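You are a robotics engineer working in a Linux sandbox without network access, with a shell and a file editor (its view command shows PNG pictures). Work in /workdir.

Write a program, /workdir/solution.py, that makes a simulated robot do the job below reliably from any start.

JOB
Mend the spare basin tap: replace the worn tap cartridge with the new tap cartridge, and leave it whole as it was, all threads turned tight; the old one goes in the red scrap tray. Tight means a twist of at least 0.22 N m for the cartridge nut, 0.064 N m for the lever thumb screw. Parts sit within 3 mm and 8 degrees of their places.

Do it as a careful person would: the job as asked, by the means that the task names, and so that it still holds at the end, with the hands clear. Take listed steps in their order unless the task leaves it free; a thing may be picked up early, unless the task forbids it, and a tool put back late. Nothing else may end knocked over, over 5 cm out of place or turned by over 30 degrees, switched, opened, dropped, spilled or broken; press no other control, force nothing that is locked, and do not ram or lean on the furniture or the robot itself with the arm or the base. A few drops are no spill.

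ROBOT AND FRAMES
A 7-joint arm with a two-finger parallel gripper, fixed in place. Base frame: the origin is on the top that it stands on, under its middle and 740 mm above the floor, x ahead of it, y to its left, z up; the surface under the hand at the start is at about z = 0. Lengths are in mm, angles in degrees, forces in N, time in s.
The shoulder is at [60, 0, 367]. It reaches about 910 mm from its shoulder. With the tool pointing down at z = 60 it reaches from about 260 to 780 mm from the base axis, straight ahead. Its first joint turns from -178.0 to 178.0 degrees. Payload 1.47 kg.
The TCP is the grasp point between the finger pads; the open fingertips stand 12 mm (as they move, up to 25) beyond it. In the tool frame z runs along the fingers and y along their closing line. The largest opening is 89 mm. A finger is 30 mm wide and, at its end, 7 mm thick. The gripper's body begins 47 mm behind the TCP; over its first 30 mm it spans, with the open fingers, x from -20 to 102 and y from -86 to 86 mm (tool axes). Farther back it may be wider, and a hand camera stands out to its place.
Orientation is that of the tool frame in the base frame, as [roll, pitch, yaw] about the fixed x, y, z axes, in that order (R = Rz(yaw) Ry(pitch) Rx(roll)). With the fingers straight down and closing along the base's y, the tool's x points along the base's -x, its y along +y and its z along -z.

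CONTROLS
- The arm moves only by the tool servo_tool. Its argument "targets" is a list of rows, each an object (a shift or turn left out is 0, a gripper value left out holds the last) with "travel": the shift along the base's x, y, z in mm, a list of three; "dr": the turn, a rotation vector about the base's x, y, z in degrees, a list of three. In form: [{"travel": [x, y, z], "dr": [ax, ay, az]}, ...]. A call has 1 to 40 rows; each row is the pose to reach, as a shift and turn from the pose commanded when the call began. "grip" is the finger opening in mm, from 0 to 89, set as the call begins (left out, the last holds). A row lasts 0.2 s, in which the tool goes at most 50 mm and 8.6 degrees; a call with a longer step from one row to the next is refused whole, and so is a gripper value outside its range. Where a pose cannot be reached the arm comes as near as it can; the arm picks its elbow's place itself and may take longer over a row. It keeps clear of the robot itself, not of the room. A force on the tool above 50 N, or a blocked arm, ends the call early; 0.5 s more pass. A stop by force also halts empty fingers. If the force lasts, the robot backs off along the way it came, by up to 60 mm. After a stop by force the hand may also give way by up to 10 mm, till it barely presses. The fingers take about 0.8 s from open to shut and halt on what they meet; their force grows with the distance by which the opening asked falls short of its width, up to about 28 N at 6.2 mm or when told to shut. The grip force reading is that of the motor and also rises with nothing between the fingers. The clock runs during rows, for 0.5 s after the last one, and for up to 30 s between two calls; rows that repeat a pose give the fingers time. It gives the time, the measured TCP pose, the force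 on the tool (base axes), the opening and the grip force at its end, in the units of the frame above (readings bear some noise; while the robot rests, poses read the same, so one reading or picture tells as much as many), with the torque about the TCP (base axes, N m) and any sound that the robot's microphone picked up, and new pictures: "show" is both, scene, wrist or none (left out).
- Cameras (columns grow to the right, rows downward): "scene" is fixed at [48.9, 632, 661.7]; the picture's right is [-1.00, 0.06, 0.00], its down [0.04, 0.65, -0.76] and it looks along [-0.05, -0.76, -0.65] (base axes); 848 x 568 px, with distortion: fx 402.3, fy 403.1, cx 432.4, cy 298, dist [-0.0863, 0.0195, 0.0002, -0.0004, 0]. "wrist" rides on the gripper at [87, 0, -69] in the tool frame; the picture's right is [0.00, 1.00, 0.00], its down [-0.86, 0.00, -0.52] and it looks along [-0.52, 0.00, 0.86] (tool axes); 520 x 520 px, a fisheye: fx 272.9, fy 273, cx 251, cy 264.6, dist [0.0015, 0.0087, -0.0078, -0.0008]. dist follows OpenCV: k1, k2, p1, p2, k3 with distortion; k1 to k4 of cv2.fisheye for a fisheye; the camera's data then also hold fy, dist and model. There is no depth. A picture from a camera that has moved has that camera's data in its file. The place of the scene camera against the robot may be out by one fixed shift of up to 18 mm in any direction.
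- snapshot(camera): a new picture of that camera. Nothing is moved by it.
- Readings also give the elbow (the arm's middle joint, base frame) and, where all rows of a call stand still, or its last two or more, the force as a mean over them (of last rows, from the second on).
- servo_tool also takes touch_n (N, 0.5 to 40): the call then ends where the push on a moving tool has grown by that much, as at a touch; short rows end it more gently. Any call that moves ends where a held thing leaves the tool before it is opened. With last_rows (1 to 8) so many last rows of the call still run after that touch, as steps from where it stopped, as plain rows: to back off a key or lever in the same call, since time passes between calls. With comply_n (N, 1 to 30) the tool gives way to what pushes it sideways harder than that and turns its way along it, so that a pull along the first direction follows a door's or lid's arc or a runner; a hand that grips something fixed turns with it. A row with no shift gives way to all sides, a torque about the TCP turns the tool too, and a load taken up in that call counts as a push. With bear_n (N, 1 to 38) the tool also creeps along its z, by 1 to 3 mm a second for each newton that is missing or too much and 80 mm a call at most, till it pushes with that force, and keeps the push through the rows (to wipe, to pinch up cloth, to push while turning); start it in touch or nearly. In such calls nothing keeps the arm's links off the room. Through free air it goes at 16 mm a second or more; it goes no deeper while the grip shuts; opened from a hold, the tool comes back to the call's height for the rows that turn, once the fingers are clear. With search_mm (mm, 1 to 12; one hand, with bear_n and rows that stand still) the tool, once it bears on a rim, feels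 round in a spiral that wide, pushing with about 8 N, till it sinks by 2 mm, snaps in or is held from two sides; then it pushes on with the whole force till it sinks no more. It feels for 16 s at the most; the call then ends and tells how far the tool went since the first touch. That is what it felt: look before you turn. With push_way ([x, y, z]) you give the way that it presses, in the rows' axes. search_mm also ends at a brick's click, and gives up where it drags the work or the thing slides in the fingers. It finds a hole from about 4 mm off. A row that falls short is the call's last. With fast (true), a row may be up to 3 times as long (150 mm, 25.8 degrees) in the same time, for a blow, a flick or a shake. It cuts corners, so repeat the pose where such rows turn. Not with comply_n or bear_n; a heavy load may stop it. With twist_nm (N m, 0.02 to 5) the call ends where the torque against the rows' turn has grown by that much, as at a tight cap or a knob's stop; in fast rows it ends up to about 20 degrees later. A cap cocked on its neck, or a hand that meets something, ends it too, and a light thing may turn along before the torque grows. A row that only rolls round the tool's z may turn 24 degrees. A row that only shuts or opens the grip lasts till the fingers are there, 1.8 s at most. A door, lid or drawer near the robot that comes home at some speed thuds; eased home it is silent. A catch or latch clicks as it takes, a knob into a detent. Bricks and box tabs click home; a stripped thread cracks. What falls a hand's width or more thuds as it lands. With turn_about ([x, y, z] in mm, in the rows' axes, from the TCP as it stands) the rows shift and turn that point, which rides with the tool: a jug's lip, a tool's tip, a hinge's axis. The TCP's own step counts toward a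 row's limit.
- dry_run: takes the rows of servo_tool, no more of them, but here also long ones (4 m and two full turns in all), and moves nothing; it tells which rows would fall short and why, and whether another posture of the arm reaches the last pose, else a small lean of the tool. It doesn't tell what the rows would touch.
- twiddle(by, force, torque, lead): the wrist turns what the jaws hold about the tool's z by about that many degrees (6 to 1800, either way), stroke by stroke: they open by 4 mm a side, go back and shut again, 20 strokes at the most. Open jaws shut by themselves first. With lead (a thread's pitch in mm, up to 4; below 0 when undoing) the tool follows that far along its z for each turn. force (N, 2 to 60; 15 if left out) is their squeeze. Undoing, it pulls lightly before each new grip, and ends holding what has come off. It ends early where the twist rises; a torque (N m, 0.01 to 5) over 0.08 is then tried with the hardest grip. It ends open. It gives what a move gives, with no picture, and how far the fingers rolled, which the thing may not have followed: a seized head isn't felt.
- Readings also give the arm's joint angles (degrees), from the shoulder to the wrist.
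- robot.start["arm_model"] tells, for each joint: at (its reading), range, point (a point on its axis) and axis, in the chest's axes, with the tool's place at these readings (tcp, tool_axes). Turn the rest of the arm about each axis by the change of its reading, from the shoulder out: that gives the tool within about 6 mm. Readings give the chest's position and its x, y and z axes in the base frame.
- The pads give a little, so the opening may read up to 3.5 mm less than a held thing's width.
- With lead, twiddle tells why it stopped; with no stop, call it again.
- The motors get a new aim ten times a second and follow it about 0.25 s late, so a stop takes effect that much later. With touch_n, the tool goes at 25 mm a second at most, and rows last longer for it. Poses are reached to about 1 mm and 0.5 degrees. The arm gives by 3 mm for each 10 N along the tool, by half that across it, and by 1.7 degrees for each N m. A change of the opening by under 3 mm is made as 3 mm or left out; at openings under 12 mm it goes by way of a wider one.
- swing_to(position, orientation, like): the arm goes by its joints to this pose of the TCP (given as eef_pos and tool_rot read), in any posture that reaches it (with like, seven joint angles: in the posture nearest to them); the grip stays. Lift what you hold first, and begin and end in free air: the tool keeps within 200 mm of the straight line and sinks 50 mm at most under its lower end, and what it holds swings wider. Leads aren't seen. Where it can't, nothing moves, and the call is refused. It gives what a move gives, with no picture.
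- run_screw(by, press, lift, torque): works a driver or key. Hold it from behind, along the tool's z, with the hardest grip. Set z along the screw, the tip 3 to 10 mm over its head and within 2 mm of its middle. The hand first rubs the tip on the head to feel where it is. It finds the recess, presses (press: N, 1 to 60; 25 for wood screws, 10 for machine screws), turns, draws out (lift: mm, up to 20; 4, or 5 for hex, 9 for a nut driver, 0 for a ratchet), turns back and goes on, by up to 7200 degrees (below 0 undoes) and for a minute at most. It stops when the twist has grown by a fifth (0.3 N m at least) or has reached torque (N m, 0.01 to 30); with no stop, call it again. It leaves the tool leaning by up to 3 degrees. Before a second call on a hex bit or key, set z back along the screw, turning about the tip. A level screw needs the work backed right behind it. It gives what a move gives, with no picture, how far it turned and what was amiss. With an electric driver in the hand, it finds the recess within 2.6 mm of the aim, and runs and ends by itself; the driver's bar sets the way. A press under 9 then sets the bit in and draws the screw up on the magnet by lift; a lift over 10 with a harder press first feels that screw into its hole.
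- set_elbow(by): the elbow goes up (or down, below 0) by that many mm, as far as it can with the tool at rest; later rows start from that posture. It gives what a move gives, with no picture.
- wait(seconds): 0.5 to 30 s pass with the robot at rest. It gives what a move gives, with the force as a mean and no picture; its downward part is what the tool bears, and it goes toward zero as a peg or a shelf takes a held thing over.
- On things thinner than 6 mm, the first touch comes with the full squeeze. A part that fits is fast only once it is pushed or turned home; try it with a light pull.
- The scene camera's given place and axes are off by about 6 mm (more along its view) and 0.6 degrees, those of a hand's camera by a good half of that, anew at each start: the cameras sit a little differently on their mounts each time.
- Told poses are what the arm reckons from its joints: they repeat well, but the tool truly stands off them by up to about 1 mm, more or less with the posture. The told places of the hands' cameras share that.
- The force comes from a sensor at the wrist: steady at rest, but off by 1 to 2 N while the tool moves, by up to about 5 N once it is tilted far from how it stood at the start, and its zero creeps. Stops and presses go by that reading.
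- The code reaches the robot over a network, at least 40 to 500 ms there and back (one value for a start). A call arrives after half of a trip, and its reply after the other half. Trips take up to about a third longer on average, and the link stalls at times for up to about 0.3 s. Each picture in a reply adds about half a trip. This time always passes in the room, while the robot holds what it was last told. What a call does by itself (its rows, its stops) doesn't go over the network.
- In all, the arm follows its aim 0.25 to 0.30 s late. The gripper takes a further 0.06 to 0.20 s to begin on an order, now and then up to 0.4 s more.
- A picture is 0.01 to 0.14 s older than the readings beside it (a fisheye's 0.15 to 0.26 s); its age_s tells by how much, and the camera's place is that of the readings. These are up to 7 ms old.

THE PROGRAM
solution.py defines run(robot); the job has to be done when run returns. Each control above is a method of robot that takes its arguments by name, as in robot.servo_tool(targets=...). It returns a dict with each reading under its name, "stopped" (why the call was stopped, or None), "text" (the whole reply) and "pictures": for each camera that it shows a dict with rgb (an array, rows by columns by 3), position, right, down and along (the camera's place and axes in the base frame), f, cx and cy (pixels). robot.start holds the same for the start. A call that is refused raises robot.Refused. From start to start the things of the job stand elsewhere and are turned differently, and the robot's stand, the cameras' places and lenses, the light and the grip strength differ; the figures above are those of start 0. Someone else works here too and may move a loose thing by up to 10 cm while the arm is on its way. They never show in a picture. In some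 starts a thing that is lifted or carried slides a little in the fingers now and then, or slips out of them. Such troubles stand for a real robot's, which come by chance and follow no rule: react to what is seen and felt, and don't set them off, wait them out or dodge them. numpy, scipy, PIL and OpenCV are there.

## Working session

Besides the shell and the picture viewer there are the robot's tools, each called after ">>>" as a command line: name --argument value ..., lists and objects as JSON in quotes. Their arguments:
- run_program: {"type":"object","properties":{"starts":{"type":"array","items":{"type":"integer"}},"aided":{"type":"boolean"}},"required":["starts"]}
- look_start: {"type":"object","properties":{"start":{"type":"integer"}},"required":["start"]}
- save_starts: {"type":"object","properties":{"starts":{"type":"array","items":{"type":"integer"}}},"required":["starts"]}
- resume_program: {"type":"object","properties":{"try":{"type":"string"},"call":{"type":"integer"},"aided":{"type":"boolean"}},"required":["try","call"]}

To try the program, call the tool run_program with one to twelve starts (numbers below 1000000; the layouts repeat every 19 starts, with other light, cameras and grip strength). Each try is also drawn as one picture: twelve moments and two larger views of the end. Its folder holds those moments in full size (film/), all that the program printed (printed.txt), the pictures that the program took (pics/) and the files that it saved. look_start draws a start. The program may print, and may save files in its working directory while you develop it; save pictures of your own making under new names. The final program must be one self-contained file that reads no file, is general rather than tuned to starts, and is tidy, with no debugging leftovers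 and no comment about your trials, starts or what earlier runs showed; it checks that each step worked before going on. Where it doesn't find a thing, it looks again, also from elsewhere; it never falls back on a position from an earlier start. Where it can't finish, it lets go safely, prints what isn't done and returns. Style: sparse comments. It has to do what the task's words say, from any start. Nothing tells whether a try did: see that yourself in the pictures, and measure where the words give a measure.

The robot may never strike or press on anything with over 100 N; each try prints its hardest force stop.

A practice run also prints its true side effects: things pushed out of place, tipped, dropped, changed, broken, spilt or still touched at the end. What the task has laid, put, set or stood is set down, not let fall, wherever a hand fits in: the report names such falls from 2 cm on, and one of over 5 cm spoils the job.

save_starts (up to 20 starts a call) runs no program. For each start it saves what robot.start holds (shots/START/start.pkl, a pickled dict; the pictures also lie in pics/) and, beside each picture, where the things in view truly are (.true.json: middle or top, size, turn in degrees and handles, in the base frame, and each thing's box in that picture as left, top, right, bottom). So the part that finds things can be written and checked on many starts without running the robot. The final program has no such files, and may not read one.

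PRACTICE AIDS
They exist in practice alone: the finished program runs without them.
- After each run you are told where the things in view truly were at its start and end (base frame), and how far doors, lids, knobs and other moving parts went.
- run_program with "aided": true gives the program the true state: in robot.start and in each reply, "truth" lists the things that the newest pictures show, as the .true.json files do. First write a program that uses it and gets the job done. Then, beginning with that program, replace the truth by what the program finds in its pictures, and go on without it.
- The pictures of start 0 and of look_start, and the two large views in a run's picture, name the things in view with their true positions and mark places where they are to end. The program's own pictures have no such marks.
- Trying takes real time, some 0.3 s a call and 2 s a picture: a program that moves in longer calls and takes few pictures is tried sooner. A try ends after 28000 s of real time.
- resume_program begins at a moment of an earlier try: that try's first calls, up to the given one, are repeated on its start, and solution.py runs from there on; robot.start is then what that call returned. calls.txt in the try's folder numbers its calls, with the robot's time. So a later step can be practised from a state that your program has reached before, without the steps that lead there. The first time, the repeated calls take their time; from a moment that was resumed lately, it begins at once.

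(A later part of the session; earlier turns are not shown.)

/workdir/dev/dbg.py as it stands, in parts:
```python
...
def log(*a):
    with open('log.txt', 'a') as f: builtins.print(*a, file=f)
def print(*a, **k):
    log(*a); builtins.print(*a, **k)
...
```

```bash
cd /workdir; cat > dev/show.py <<'E'
import sys,re
d,a,b=sys.argv[1],int(sys.argv[2]),int(sys.argv[3]); key=sys.argv[4] if len(sys.argv)>4 else ''; skip=sys.argv[5].split(',') if len(sys.argv)>5 else []
n=0; last=None
for l in open('/workdir/runs/%s/log.txt'%d):
    l=l.rstrip(); m=re.match(r'#(\d+) ',l)
    if m: n=int(m.group(1))
    if not a<=n<=b: continue
    if m and ' look ' in l[:14]:
        t='; '.join(x for x in re.findall(r'[a-z ]+ \[[^;]*',l.split(' ',3)[3] if len(l.split(' ',3))>3 else '') if any(k in x for k in key.split(',')))
        if t!=last and t: print('#%d look'%n,t); last=t
        continue
    if re.match(r'#\d+ look_from',l) or '= fit_plate' in l or any(s in l for s in skip): continue
    l=re.sub(r'np\.float64\(([-\d]+\.?\d{0,2})\d*\)',r'\1',l).replace('array(','').replace('])',']'); l=re.sub(r'(\d\.\d\d)\d+',r'\1',l); l=re.sub(r' cpu 0\.\d| j7 \S+| t\d+\.\d|(?<=\d)\.0(?=[,\]])','',l); l=re.sub(r' +',' ',l).replace(', ',',')
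    if '== sight' in l: l=re.sub(r',\[\[.*','',l)
    print(l[:260])
E
python3 dev/show.py 017_start50 172 226 "nut,spare"
```

```text
#172 _call<unscrew<take_off {'fast': True} p[520,485.1,143.5] r[-180,0.3,-177.2] F[1.7,-3.3,0.9] M[0.09,0.11,-0.02] op42.5/28.2
#173 _call<unscrew<take_off {'touch_n': 3} p[520,485.1,143.5] r[-180,0.3,-177.2] F[1.5,-1.1,0.3] M[-0.05,0.08,0.04] op42.5/28.0 stopped in row 2: touch
#174 _call<unscrew<take_off {'grip': 55} p[519.5,485.7,143.5] r[179.9,-0.4,-177.3] F[0.6,0.4,0.5] M[-0.05,0.08,0.01] op54.5/0.1
#175 _call<unscrew<take_off {'fast': True} p[519.4,485.3,143.6] r[-179.9,-0.5,42.2] F[0.4,0.3,0.3] M[-0.02,0.05,0.01] op54.5/0.1
#176 _call<unscrew<take_off {'fast': True} p[519.2,485.4,143.5] r[-180,-0.2,-97.4] F[0.2,0.4,0.5] M[-0.04,0.01,0] op54.5/0.0
#177 _call<clasp<unscrew {'grip': 0} p[520,485.4,143.8] r[-180,-0.2,-97.5] F[1.7,-1.5,0.6] M[-0.11,0.07,0.01] op41.5/27.7
#178 _call<unscrew<take_off {'fast': True} p[519.7,484.8,144.4] r[179.8,-0.4,43] F[3.1,-2.1,1] M[-0.03,0.11,-0.02] op41.3/27.4
#179 _call<unscrew<take_off {'fast': True} p[520,485.1,144.9] r[-179.9,-0.1,-177] F[2.4,-3.7,0.9] M[0,0.15,-0.03] op41.3/27.4
#180 _call<unscrew<take_off {'touch_n': 3} p[520,485.1,144.9] r[180,-0.1,-176.6] F[2.5,-2.2,0.1] M[0.01,0.1,-0.03] op41.3/27.3 stopped in row 3: touch
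#181 _call<unscrew<take_off {'grip': 55} p[519.6,485.8,144.2] r[-180,-0.1,-177.3] F[0.6,0.3,0.6] M[-0.04,0.08,0] op54.5/0.1
#182 _call<unscrew<take_off {'fast': True} p[519.2,486.1,144.7] r[-179.8,-0.3,42.1] F[0.7,0.4,0] M[-0.06,0.09,-0.01] op54.5/0.1
#183 _call<unscrew<take_off {'fast': True} p[519.8,485.4,144.5] r[179.9,-0.2,-98.2] F[0.6,0.4,0] M[-0.06,0.06,0] op54.5/0.0
#184 _call<clasp<unscrew {'grip': 0} p[520,485.7,144.7] r[-179.9,0,-97.6] F[3.5,2.7,0.7] M[-0.01,0.1,-0.02] op42.0/27.0
#185 _call<unscrew<take_off {'fast': True} p[519.4,484.8,145] r[179.9,-0.2,42.7] F[-0.8,-2.5,1.8] M[-0.02,0.06,-0.02] op42.0/27.2
#186 _call<unscrew<take_off {'fast': True} p[520.2,485.3,145.4] r[180,0.1,-177.4] F[2.4,-1.4,0.1] M[-0.04,0.07,0] op42.0/28.0
#187 _call<unscrew<take_off {'touch_n': 3} p[519.8,485.1,147.5] r[-179.9,-0.1,-177.7] F[0.4,0.1,-0.1] M[-0.06,0.02,0] op41.5/26.6 stopped in row 4: touch
#188 _call<unscrew<take_off {'grip': 55} p[519.6,485.3,145.9] r[180,-0.1,-177.8] F[0,0.2,0.8] M[-0.03,-0.02,0.01] op55.2/0.1
#189 _call<unscrew<take_off {'fast': True} p[519.6,485.2,146] r[-179.9,-0.1,42.6] F[0.4,0.2,0.8] M[-0.02,0.06,0] op55.2/0.0
#190 _call<unscrew<take_off {'fast': True} p[519.8,485.4,145.7] r[179.8,-0.1,-97.3] F[0.6,0.7,0.7] M[-0.1,0.1,0.01] op55.2/0.2
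#191 _call<clasp<unscrew {'grip': 0} p[520,485.8,145.8] r[179.9,0,-97.2] F[0.7,0.6,0.8] M[-0.09,0.1,0] op42.0/27.6
#192 _call<unscrew<take_off {'fast': True} p[519.5,484.9,146.2] r[179.8,-0.1,42.2] F[1.4,-2.2,0.3] M[0.08,0.15,-0.4] op42.0/27.5
#193 _call<unscrew<take_off {'fast': True} p[519.7,484.7,147.8] r[-179.9,-0.1,-177.1] F[-0.8,-4.4,1.3] M[-0.22,0.16,-0.23] op41.3/24.7
#194 _call<unscrew<take_off {'touch_n': 3} p[519.7,484.7,147.8] r[-179.8,-0.1,-177.1] F[0.6,-1.6,0.1] M[-0.08,0.07,-0.08] op41.3/25.0 stopped in row 3: touch
#195 _call<unscrew<take_off {'grip': 55} p[519.5,486.1,146.5] r[179.8,0.2,-177.1] F[0.5,0.5,0.6] M[-0.06,0.06,0] op54.5/0.1
#196 _call<unscrew<take_off {'fast': True} p[520.8,485.9,146.1] r[179.8,0,43] F[0.4,0.8,0.4] M[-0.11,0.04,0] op54.5/0.0
#197 _call<unscrew<take_off {'fast': True} p[520.2,486.9,146.9] r[179.8,0.2,-97.2] F[0.8,0.6,1] M[-0.08,0.11,0.01] op54.5/0.0
#198 _call<clasp<unscrew {'grip': 0} p[520.1,486.7,146.8] r[179.8,0.3,-97] F[3.4,3.3,0.8] M[-0.1,0.11,0.01] op42.5/27.6
#199 _call<unscrew<take_off {'fast': True} p[520.6,485.1,145.9] r[179.6,0.3,42.6] F[-0.5,-2.1,0.6] M[-0.11,0.06,-0.44] op42.0/26.9
#200 _call<unscrew<take_off {'fast': True} p[520.4,484.2,147] r[-179.9,-0.1,-176.7] F[-2.5,-4.6,0.7] M[-0.25,0.11,-0.05] op41.3/25.5
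#201 _call<unscrew<take_off {'touch_n': 3} p[520.4,484.2,147] r[-179.8,-0.1,-176.7] F[-2.4,-4.7,0.6] M[-0.1,0.03,-0.11] op41.3/25.6 stopped in row 2: touch
#202 _call<unscrew<take_off {'grip': 55} p[519.8,487.3,148.3] r[179.5,0,-176.7] F[0.2,0.8,0.5] M[-0.11,0.03,0] op54.5/0.0
#203 _call<unscrew<take_off {'fast': True} p[520.3,487.1,147.5] r[179.2,0.1,42.6] F[0.4,0.7,0.6] M[-0.09,0.04,0.02] op54.5/0.0
#204 _call<unscrew<take_off {'fast': True} p[519.8,487.3,146.7] r[179.3,-0.1,-97.2] F[0.5,0.6,0.5] M[-0.06,0.07,0] op54.5/0.1
#205 _call<clasp<unscrew {'grip': 0} p[521,487.3,147.2] r[179.6,0.1,-97.2] F[4.3,2.7,0.4] M[-0.11,0.11,0.04] op42.5/27.3
#206 _call<unscrew<take_off {'fast': True} p[521,484.9,146.1] r[179.5,0.3,42.3] F[1.6,-4,0.7] M[-0.04,0.1,-0.32] op42.0/26.9
#207 _call<unscrew<take_off {'fast': True} p[519.7,484.4,146.7] r[179.7,0,-177.2] F[-0.5,-5.9,0.6] M[-0.2,0.08,-0.08] op41.3/27.8
#208 _call<unscrew<take_off {'touch_n': 3} p[519.6,484.4,146.8] r[179.7,0,-176.8] F[0.7,-1.1,0.9] M[-0.1,0.07,0.04] op41.3/27.4 stopped in row 3: touch
#209 _call<unscrew<take_off {'grip': 55} p[520.5,484.8,147.6] r[179.7,0,-176.8] F[0.4,0.8,0.5] M[-0.11,0.06,0.01] op54.5/0.0
#210 _call<unscrew<take_off {'fast': True} p[520.7,484.8,147.4] r[-179.8,0,42.6] F[0.1,0.2,0.5] M[-0.01,0,0.01] op54.5/0.1
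#211 _call<unscrew<take_off {'fast': True} p[521.3,484.7,146.7] r[-180,-0.1,-97.7] F[-0.1,0.4,0.2] M[-0.05,-0.04,0.02] op54.5/0.0
#212 _call<clasp<unscrew {'grip': 0} p[521.5,484.8,147.1] r[-179.8,0.1,-97.4] F[3.4,2,0.5] M[-0.04,0.05,0.03] op42.5/27.1
#213 _call<unscrew<take_off {'fast': True} p[520.8,484,146.7] r[179.7,0.1,42.1] F[1,-1.8,0.5] M[-0.13,0.03,-0.49] op42.0/27.3
#214 _call<unscrew<take_off {'fast': True} p[519.9,484.2,148.1] r[-179.8,0,-176.9] F[-1.4,-4.7,1.2] M[-0.04,0.03,-0.06] op41.3/26.3
#215 _call<unscrew<take_off {'touch_n': 3} p[519.8,484.2,148.1] r[-179.8,0,-176.6] F[0.3,-2.2,0.7] M[-0.1,0.02,-0.06] op41.3/26.9 stopped in row 3: touch
#216 _call<unscrew<take_off {'grip': 55} p[520.4,486.2,148.1] r[179.5,0,-177.2] F[0.2,0.5,0.9] M[-0.05,0.01,0.01] op54.7/0.0
#217 _call<unscrew<take_off {'fast': True} p[520.9,486,147.5] r[179.7,0.1,42.2] F[0.1,0.8,0.7] M[-0.11,0.03,0] op54.7/0.1
#218 _call<unscrew<take_off {'fast': True} p[520.5,486.4,147.2] r[179.5,-0.1,-97.6] F[0.5,0.2,0.9] M[-0.03,0.08,0] op54.7/0.1
#219 _call<clasp<unscrew {'grip': 0} p[521.5,485.7,147.3] r[179.7,0,-97.6] F[3.6,1.8,0.9] M[-0.04,0.06,0.03] op42.5/28.0
#220 _call<unscrew<take_off {'fast': True} p[521.4,484,146.4] r[179.6,0.1,41.9] F[-0.3,-3.3,0.6] M[-0.22,-0.11,-0.49] op41.5/27.5
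#221 _call<unscrew<take_off {'fast': True} p[519.7,483.7,146.8] r[-179.7,-0.1,-177.2] F[-4,-7.4,2] M[-0.13,0.08,-0.07] op41.5/26.7
#222 _call<unscrew<take_off {'touch_n': 3} p[519.7,483.7,146.8] r[-179.7,0,-176.9] F[-1.8,-4.4,1.7] M[-0.07,0,-0.07] op41.5/26.6 stopped in row 3: touch
#223 _call<unscrew<take_off {'grip': 55} p[521.5,487.3,148] r[179.5,0,-177.7] F[0.7,0.7,1] M[-0.1,0.09,0.01] op54.7/0.1
#224 _call<release<unscrew {'grip': 59} p[521.5,487.4,148] r[179.5,0,-177.7] F[0.4,0.7,1] M[-0.1,0.06,0] op58.8/0.1
TROUBLE remove ['cartridge nut',0] it does not come off its thread call 224
#225 _call<withdraw p[520.7,487.8,250.5] r[179.5,0,-177.7] F[0.1,0.5,1.5] M[-0.07,0.02,0.01] op58.8/0.0
#226 _call<travel<over_tap p[520.7,487.9,219.4] r[179.5,0.1,89.4] F[0.6,0.4,1.1] M[-0.05,0.07,0.02] op58.8/0.0
```

```bash
cd /workdir; python3 dev/show.py 017_start50 140 172 "nut,spare" "fast,grip': 55" | cut -c1-170; python3 dev/show.py 017_start50 226 255 "nut,spare" | cut -c1-170; echo; python3 dev/show.py 017_start61 276 316 "nut,spare" | cut -c1-170
```

```text
#140 _call<travel<over_tap {'grip': 66} p[520,483.7,220.1] r[179.9,-0.1,90.3] F[0.6,0.5,-0.1] M[-0.06,0.08,0.01] op66.5/0.0
#141 look  c nut [520,485,124] y-180 t0;  spare basin tap [520,523,66] y-180 t0
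 == over_tap [] ([519.88,485.21,0. ],89.95)
#142 _call<lower_and_clasp<take_off p[520.5,484.6,185.7] r[179.9,-0.1,90.3] F[0.4,0.5,0.4] M[-0.06,0.06,0] op66.5/0.0
#143 _call<touch<lower_and_clasp {'touch_n': 4} p[520,484.4,140.8] r[179.9,-0.1,90.3] F[0.4,0.2,0.6] M[-0.02,0.05,0] op66.5/0.0
#144 _call<clasp<lower_and_clasp {'grip': 0} p[520,483.6,140.9] r[-180,0,90.3] F[0.7,0,0.6] M[0.01,0.11,0] op48.7/28.0
#145 _call<lift<take_off {'touch_n': 14} p[520,484,160.2] r[-180,0,90.3] F[0.3,0.1,0.4] M[0,0.03,0] op48.7/27.7 ['heard: pop']
#146 _call<lift<take_off p[520.2,483.9,220.4] r[-180,0,90.3] F[0.2,0.5,0] M[-0.06,0.03,0.01] op48.7/27.4
 == free_places ['dome'] [([288.,428.,45.],269.95),([238.,428.,45.],239.95)]
#147 _call<travel<park p[287,427,220] r[-179.9,0.2,90] F[0.4,0.2,-0.2] M[-0.02,0.06,0] op48.7/27.9
#148 _call<put_down<park p[288.5,427.7,105.6] r[-180,0.1,89.9] F[0.5,0.4,0.7] M[-0.04,0.06,0] op48.7/27.9
#149 _call<touch<put_down {'touch_n': 3} p[288.1,427.1,61.2] r[-180,0.2,90] F[0.4,0.5,0.2] M[-0.06,0.06,0.01] op48.7/28.0
#150 _call<touch<put_down {'touch_n': 2} p[288,427.5,45.6] r[-180,0.2,90] F[0,-0.2,1.5] M[-0.01,0.03,0] op48.7/27.7 stopped in row 9: touch
#151 _call<release<put_down {'grip': 66.7} p[288,427.5,45.5] r[-180,0.2,90] F[0.2,0,0.8] M[0,0.03,0] op66.7/0.0
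#152 _call<put_down<park p[287.7,427.2,101.1] r[179.7,-0.1,90] F[0.4,0.5,0.7] M[-0.07,0.04,0] op66.7/0.0
 == put_down [] [288. 427.5 12. ] tilt 0 axis -45 x 90.0
#153 look  spare basin tap [520,523,66] y-180 t0
 = quality 0.18
 == sight ['dome'] ('[287. 430.85 12. ] tilt 0 axis -45 x 90.0'
 == remove ['dome'] None
#154 _call<travel<over_tap p[287.7,427.1,219.2] r[179.8,-0.2,90] F[0.3,-0.1,-0.3] M[0.01,0.03,0.01] op66.7/0.1
#155 _call<travel<over_tap {'grip': 59} p[520,485,219.8] r[179.8,-0.2,90] F[0.7,0.4,0.8] M[-0.05,0.09,0.01] op58.8/0.2
#156 look  c nut [520,485,124] y-180 t0;  spare basin tap [520,523,66] y-180 t0
 == over_tap [] ([520.09,485.16,0. ],89.99)
#157 _call<lower_and_clasp<take_off p[519.2,486,186.5] r[179.8,-0.2,90] F[0.7,0.9,0.3] M[-0.12,0.09,0.01] op58.8/0.3
#158 _call<touch<lower_and_clasp {'touch_n': 4} p[518.8,485.4,140.6] r[179.8,-0.2,90] F[0.5,0.7,0.3] M[-0.1,0.07,0.01] op58.8/0.1
#159 _call<clasp<lower_and_clasp {'grip': 0} p[520.1,485.6,141.1] r[179.7,-0.1,90] F[2.6,2.5,0.2] M[0,0,0] op40.8/27.5
#160 _call<release<take_off {'grip': 59} p[519.2,484.8,141] r[179.7,-0.1,90] F[0.4,0.3,0.4] M[-0.03,0.06,0] op58.3/0.1
#163 _call<clasp<unscrew {'grip': 0} p[520.1,485.5,140.8] r[-180,-0.1,-97] F[2.3,1,0.4] M[-0.01,0.05,-0.07] op42.0/27.5
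#166 _call<unscrew<take_off {'touch_n': 3} p[520.5,485,141.5] r[-180,-0.2,-176.5] F[1.5,-0.5,0.5] M[-0.1,0,0.04] op41.5/27.3 stopped in row 3: touch
#170 _call<clasp<unscrew {'grip': 0} p[520,485.3,142.6] r[180,0,-97.5] F[2,-1.4,1.1] M[-0.04,0.16,0.03] op42.5/27.8
#226 _call<travel<over_tap p[520.7,487.9,219.4] r[179.5,0.1,89.4] F[0.6,0.4,1.1] M[-0.05,0.07,0.02] op58.8/0.0
#227 look  c nut [522,484,129] y-173 t0;  spare basin tap [519,522,66] y-176 t0
 == over_tap [] ([522.1 ,483.71,0. ],94.04)
#228 _call<feel_top<recover p[523,485.9,219.8] r[179.5,0,89.4] F[0.1,0.6,0.9] M[-0.09,0,0.02] op58.8/0.0
#229 _call<feel_top<recover {'grip': 20} p[523,486,207.3] r[179.5,0.1,89.4] F[0.3,0.4,0.5] M[-0.06,0.03,0.01] op19.9/0.0
#230 _call<touch<feel_top {'touch_n': 2.5} p[522.9,485.8,167.1] r[179.5,0.1,89.4] F[0,0.5,1.4] M[-0.1,0.05,0.02] op19.9/0.0 stopped in row 23: touch
 == feel_top ['cartridge nut'] 5.0
#231 _call<recover<remove p[522.5,485.5,176.5] r[179.9,-0.3,89.4] F[-0.1,0.7,0.5] M[-0.11,0,0.02] op19.9/0.1
#232 _call<look_from<inspect p[522.8,486.2,220.2] r[179.8,-0.4,89.4] F[0,0.5,0.6] M[-0.06,0.01,0.03] op19.9/0.0
#233 _call<look_from<inspect p[522.7,484,219.6] r[179.9,0,-69.5] F[-0.3,0.9,0.8] M[-0.12,-0.05,0.01] op19.9/0.0
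#234 _call<look_from<inspect p[522.6,484.2,219.6] r[179.9,0,-77.4] F[-0.2,0.4,1.1] M[-0.06,-0.04,0.01] op19.9/0.0
#236 _call<look_from<inspect p[521.8,484.1,219.7] r[179.7,-0.3,42.6] F[0,0.4,0.8] M[-0.05,-0.02,0.01] op19.9/0.1
#238 _call<look_from<inspect p[522,484,219.7] r[179.9,0,162.5] F[0.2,0.9,1.1] M[-0.12,0.01,0.01] op19.9/0.0
 = fit_pose (20.9,'[520.31 483.91 115.85] tilt 1 axis -1 x -12.0')
 = quality 0.22
 == inspect ['cartridge nut'] (0.22,'[520.6 483.91 115.38] tilt 0 axis 0 x -1.1') cpu 1.2
#240 _call<travel<over_tap {'grip': 59} p[522.3,484,219.9] r[179.9,-0.1,93.8] F[-0.2,0.5,1.2] M[-0.06,-0.05,0.01] op58.8/0.1
 == over_tap [] ([521.75,483.42,0. ],93.97)
#242 _call<lower_and_clasp<take_off p[522.9,484.7,192.8] r[179.8,-0.2,93.8] F[0.4,0.5,1.2] M[-0.06,0.03,0] op58.8/0.0
#243 _call<touch<lower_and_clasp {'touch_n': 4} p[521.9,483.9,146] r[-180,-0.1,93.9] F[0.1,0,0.9] M[-0.01,0.01,0.03] op58.8/0.1
#244 _call<clasp<lower_and_clasp {'grip': 0} p[521.8,483.8,146.1] r[-180,-0.1,93.9] F[0.2,0.2,1.1] M[-0.02,0.02,0.03] op41.5/27.2
#245 _call<release<take_off {'grip': 59} p[521.8,483.8,146] r[-180,-0.1,93.9] F[0.1,0.1,0.9] M[-0.01,0.01,0.02] op58.8/0.1
#246 _call<unscrew<take_off {'fast': True} p[521.1,483.2,145.2] r[-179.9,0.1,-49.8] F[-0.3,0.3,-0.2] M[-0.05,-0.05,0.03] op58.8/0.0
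#247 _call<unscrew<take_off {'fast': True} p[522.1,484.1,145.1] r[-179.9,-0.3,-97.3] F[0.1,0.5,0.9] M[-0.06,0.01,0.02] op58.8/0.0
#248 _call<clasp<unscrew {'grip': 0} p[521.7,484.3,146.2] r[-180,-0.3,-97.3] F[-0.5,-0.1,3.3] M[-0.07,0.02,0.02] op42.5/28.0
#249 _call<unscrew<take_off {'fast': True} p[521.4,483.1,145.4] r[179.8,0,42] F[-1.9,-1.1,0.9] M[-0.16,-0.24,-0.38] op41.5/28.0
#250 _call<unscrew<take_off {'fast': True} p[521.8,483.2,147.4] r[-179.9,-0.1,-177.5] F[-0.2,-0.9,0.6] M[-0.17,-0.05,-0.15] op42.0/27.8
#251 _call<unscrew<take_off {'touch_n': 3} p[521.8,483.2,147.5] r[-179.9,-0.1,-177.5] F[0.5,0,0.5] M[-0.14,-0.04,-0.09] op42.0/28.0 stopped in row 3: touch
#252 _call<unscrew<take_off {'grip': 55} p[521.5,483.9,147.4] r[-179.9,-0.1,-177.5] F[-0.2,0.7,0.5] M[-0.1,-0.04,0.02] op55.2/0.1
#253 _call<unscrew<take_off {'fast': True} p[522,483.9,146.8] r[-180,0,42.8] F[0.1,0.7,0.7] M[-0.1,0,0.02] op55.2/0.1
#254 _call<unscrew<take_off {'fast': True} p[521.3,483.8,146.3] r[179.8,0.2,-97.2] F[0.1,0.9,0.9] M[-0.12,0,0.03] op55.2/0.1
#255 _call<clasp<unscrew {'grip': 0} p[522,483.8,146.6] r[179.8,0.2,-97.1] F[0.2,0.8,1] M[-0.14,-0.01,0.02] op42.5/27.0

#276 _call<touch<lower_on {'touch_n': 3} p[570.4,45.8,179.4] r[180,0.1,44.7] F[0.1,-0.1,-0.7] M[0.03,0.01,0.03] op41.7/27.7
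DROP cartridge nut call 276
#277 _call<touch<lower_on {'touch_n': 3,'grip': 48.7} p[570.1,45.5,167.1] r[180,0.1,44.7] F[0,-0.3,0.2] M[0.05,-0.01,0.02] op48.8/0.0
#278 _call<touch<lower_on {'grip': 0} p[570.4,45.6,167.6] r[180,0,44.7] F[0.1,0.1,1.3] M[0.07,-0.03,0.02] op10.0/28.0
TROUBLE fit ['cartridge nut',0] it slipped out of the fingers call 278
#279 _call<release<withdraw {'grip': 28.0} p[570.3,45.6,167.5] r[180,0,44.7] F[0,-0.3,0] M[0.04,-0.02,0.02] op28.1/0.1
#280 _call<withdraw p[570.3,45.8,250.5] r[179.9,-0.1,44.7] F[0,-0.1,-0.2] M[0.02,-0.01,0.02] op28.1/0.1
#281 _call<travel<over_tap p[569.8,45.5,220.5] r[180,0,44.7] F[0.1,-0.5,0] M[0.09,0,0.02] op28.1/0.1
#282 look  c nut [569,46,129] y16 t0;  spare basin tap [596,73,66] y135 t0
 == over_tap [] ([570.05,44.99,0. ],44.69)
#283 _call<feel_top<recover p[569.9,45.4,220.8] r[180,0,44.7] F[0.1,-0.4,-0.1] M[0.07,0,0.02] op28.1/0.0
#284 _call<feel_top<recover {'grip': 20} p[569.4,44.8,207.6] r[180,0,44.7] F[0.1,-0.2,0.1] M[0.04,0,0.02] op20.1/0.1
#285 _call<touch<feel_top {'touch_n': 2.5} p[570,44.2,168] r[180,0,44.7] F[0.3,-0.2,0.5] M[0.09,0,0.01] op20.1/0.1 stopped in row 22: touch
 == feel_top ['cartridge nut'] 4.90
#286 _call<recover<fit p[569.4,45.2,177.5] r[180,0,44.7] F[0.2,-0.3,-0.1] M[0.06,0.01,0.01] op20.1/0.0
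#287 _call<look_from<inspect p[570.2,44.9,221.1] r[179.9,-0.1,44.7] F[0.4,-0.4,0.1] M[0.06,0.04,0.01] op20.1/0.1
#288 _call<look_from<inspect p[570.7,45.1,220.6] r[-179.9,0.2,-108.1] F[0.1,-0.2,0] M[0.04,0.01,0.01] op20.1/0.1
#289 _call<look_from<inspect p[570.4,45,220.7] r[-179.9,0.2,-115.5] F[0.1,-0.3,0] M[0.06,0,0.02] op20.1/0.1
#291 _call<look_from<inspect p[569.9,45.5,220.5] r[-179.9,0,4.5] F[0.2,-0.2,0] M[0.03,0.02,0.02] op20.1/0.0
#293 _call<look_from<inspect p[570.1,45.7,221] r[-180,0.1,124.6] F[0.2,-0.2,0.1] M[0.05,0.02,0.01] op20.1/0.0
 = fit_pose (17.7,'[571.6 45.87 112.99] tilt 5 axis -138 x -2.1')
 = quality 0.19
 == inspect ['cartridge nut'] (0.19,'[570.85 45.19 111.34] tilt 0 axis 0 x -137.9') cpu 1.3
#295 _call<travel<over_tap {'grip': 59} p[570.1,45.4,220.7] r[-179.9,-0.1,44.7] F[0,-0.2,-0.1] M[0.04,0,0.02] op58.8/0.1
 == over_tap [] ([570.16,45.23,0. ],44.71)
#297 _call<lower_and_clasp<take_off p[570.5,45.7,191.6] r[-179.9,-0.1,44.8] F[0,-0.2,0.1] M[0.06,-0.01,0.03] op58.8/0.0
#298 _call<touch<lower_and_clasp {'touch_n': 4} p[570.2,45.5,146] r[-179.9,-0.1,44.7] F[0.1,-0.2,0.1] M[0.05,0,0.02] op58.8/0.1
#299 _call<clasp<lower_and_clasp {'grip': 0} p[570,45.4,146.6] r[-180,-0.1,44.7] F[0.9,-0.9,0.2] M[0.05,0.01,0] op40.8/27.3
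#300 _call<release<take_off {'grip': 59} p[569.7,45.7,146.3] r[-180,-0.1,44.7] F[0.1,-0.3,0] M[0.05,0,0.01] op59.2/0.1
#301 _call<unscrew<take_off {'fast': True} p[570,45.9,146.6] r[180,-0.2,-113.2] F[0.1,-0.4,-0.1] M[0.08,0.01,0.02] op59.2/0.1
#302 _call<unscrew<take_off {'fast': True} p[569.8,46.4,146.3] r[179.9,0,-135.5] F[0.1,-0.3,0.1] M[0.06,0,0.01] op59.2/0.1
#303 _call<clasp<unscrew {'grip': 0} p[570.2,45.7,146.4] r[-180,0,-135.5] F[0.1,-0.5,0.3] M[0.07,-0.01,0.02] op40.8/27.6
#304 _call<unscrew<take_off {'fast': True} p[570,45,146.6] r[-179.9,0,3.8] F[-1.6,-1.7,0.7] M[0.01,0.03,-0.3] op42.3/27.9
#305 _call<unscrew<take_off {'fast': True} p[568.3,45.1,147.4] r[-179.5,0,144] F[-5.5,-2.3,1.9] M[-0.11,0.12,-0.44] op41.7/27.7
#306 _call<unscrew<take_off {'touch_n': 3} p[568.3,45.1,147.4] r[-179.5,-0.2,144] F[-4.7,-2.1,1.2] M[0.07,-0.03,-0.21] op41.7/28.1 stopped in row 2: touch
#307 _call<unscrew<take_off {'grip': 55} p[572.6,45.7,147.9] r[179.5,-0.1,144.5] F[0,-0.2,-0.2] M[0.05,0,0.02] op54.7/0.1
#308 _call<unscrew<take_off {'fast': True} p[571.7,46.2,147.9] r[179.6,0.4,4.6] F[-0.1,-0.2,-0.2] M[0.05,-0.02,0.02] op54.7/0.1
#309 _call<unscrew<take_off {'fast': True} p[571.8,45.9,148.2] r[179.7,0.3,-135.1] F[0,0,-0.1] M[0.01,0,0.02] op54.7/0.0
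#310 _call<clasp<unscrew {'grip': 0} p[571.4,46.4,148.2] r[179.5,0.2,-135] F[-2.4,0.6,1.2] M[0.05,0.01,0.01] op41.7/28.2
#311 _call<unscrew<take_off {'fast': True} p[572.3,44.2,147.6] r[179.5,0.3,4.5] F[-0.2,-3,0] M[0.04,-0.05,-0.3] op42.3/26.5
#312 _call<unscrew<take_off {'fast': True} p[570,43.1,148.1] r[180,-0.1,144.4] F[-6.9,-4.8,1] M[-0.06,0.19,-0.45] op41.7/28.4
#313 _call<unscrew<take_off {'touch_n': 3} p[570,43.1,148.1] r[180,-0.1,144.4] F[-1.3,-1,0.1] M[0.04,0.02,-0.1] op41.7/28.0 stopped in row 2: touch
#314 _call<unscrew<take_off {'grip': 55} p[570.1,45,148.9] r[180,-0.1,144.4] F[-0.1,-0.3,-0.1] M[0.06,-0.03,0.01] op54.7/0.0
#315 _call<unscrew<take_off {'fast': True} p[570.4,44.5,148.4] r[-179.8,0,4.3] F[0.1,-0.2,0.2] M[0.05,-0.03,0.01] op54.7/0.1
#316 _call<unscrew<take_off {'fast': True} p[570.7,44.8,147.8] r[180,0,-135.5] F[-0.1,0,-0.2] M[0.03,-0.03,0.02] op54.7/0.0
```

```bash
cd /workdir; ls; ls dev runs; wc -l dev/*.py; cat dev/build.sh
```

```text
dev
pics
runs
shots
solution.py
start0
dev:
a1.py
base.py
bench.py
build.sh
cam.py
cases.pkl
coarse.py
crop.py
dbg.py
ds.py
e1.py
e2.py
e3.py
e4.py
e5.py
e6.py
e7.py
find.py
inject.py
job.py
mont.py
motion.py
old
parts.py
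plate.py
shape.py
show.py
stats.py
t1.py
t10.py
t11.py
t12.py
t13.py
t14.py
t15.py
t2.py
t3.py
t4.py
t5.py
t6.py
t7.py
t8.py
t9.py
x1.py
x2.py
x3.py

runs:
002_start4
003_start4
004_start4
005_start4
006_start4
007_start4
008_start4
009_start4
010_start4
011_start1
011_start13
011_start8
012_start0
012_start10
012_start11
012_start12
012_start14
012_start15
012_start2
012_start3
012_start5
012_start6
012_start7
012_start9
013_start0
013_start10
013_start2
013_start3
013_start5
013_start7
014_start19
014_start20
014_start21
014_start22
014_start23
014_start24
014_start26
014_start27
014_start28
014_start35
014_start36
014_start37
015_start0
016_start38
016_start39
016_start40
016_start41
016_start42
016_start43
016_start44
016_start45
016_start46
016_start47
016_start48
016_start49
017_start50
017_start51
017_start52
017_start53
017_start54
017_start55
017_start56
017_start57
017_start58
017_start59
017_start60
017_start61
    56 dev/a1.py
    41 dev/base.py
   139 dev/bench.py
    53 dev/cam.py
    59 dev/coarse.py
    16 dev/crop.py
    87 dev/dbg.py
    26 dev/ds.py
    12 dev/e1.py
    14 dev/e2.py
    21 dev/e3.py
    12 dev/e4.py
    25 dev/e5.py
    21 dev/e6.py
    26 dev/e7.py
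    64 dev/find.py
    32 dev/inject.py
   563 dev/job.py
     9 dev/mont.py
   150 dev/motion.py
    54 dev/parts.py
    41 dev/plate.py
   109 dev/shape.py
    15 dev/show.py
    13 dev/stats.py
    13 dev/t1.py
    22 dev/t10.py
    29 dev/t11.py
    24 dev/t12.py
    16 dev/t13.py
    21 dev/t14.py
    17 dev/t15.py
    11 dev/t2.py
    29 dev/t3.py
    22 dev/t4.py
    18 dev/t5.py
    15 dev/t6.py
    31 dev/t7.py
    19 dev/t8.py
    26 dev/t9.py
    49 dev/x1.py
    75 dev/x2.py
    10 dev/x3.py
  2105 total
#!/bin/bash
cd /workdir
cat dev/motion.py dev/cam.py dev/coarse.py dev/plate.py dev/shape.py dev/find.py dev/parts.py dev/bench.py dev/job.py "$@" > solution.py
python3 -m pyflakes solution.py 2>/dev/null || python3 -c "import ast;ast.parse(open('solution.py').read())"
```

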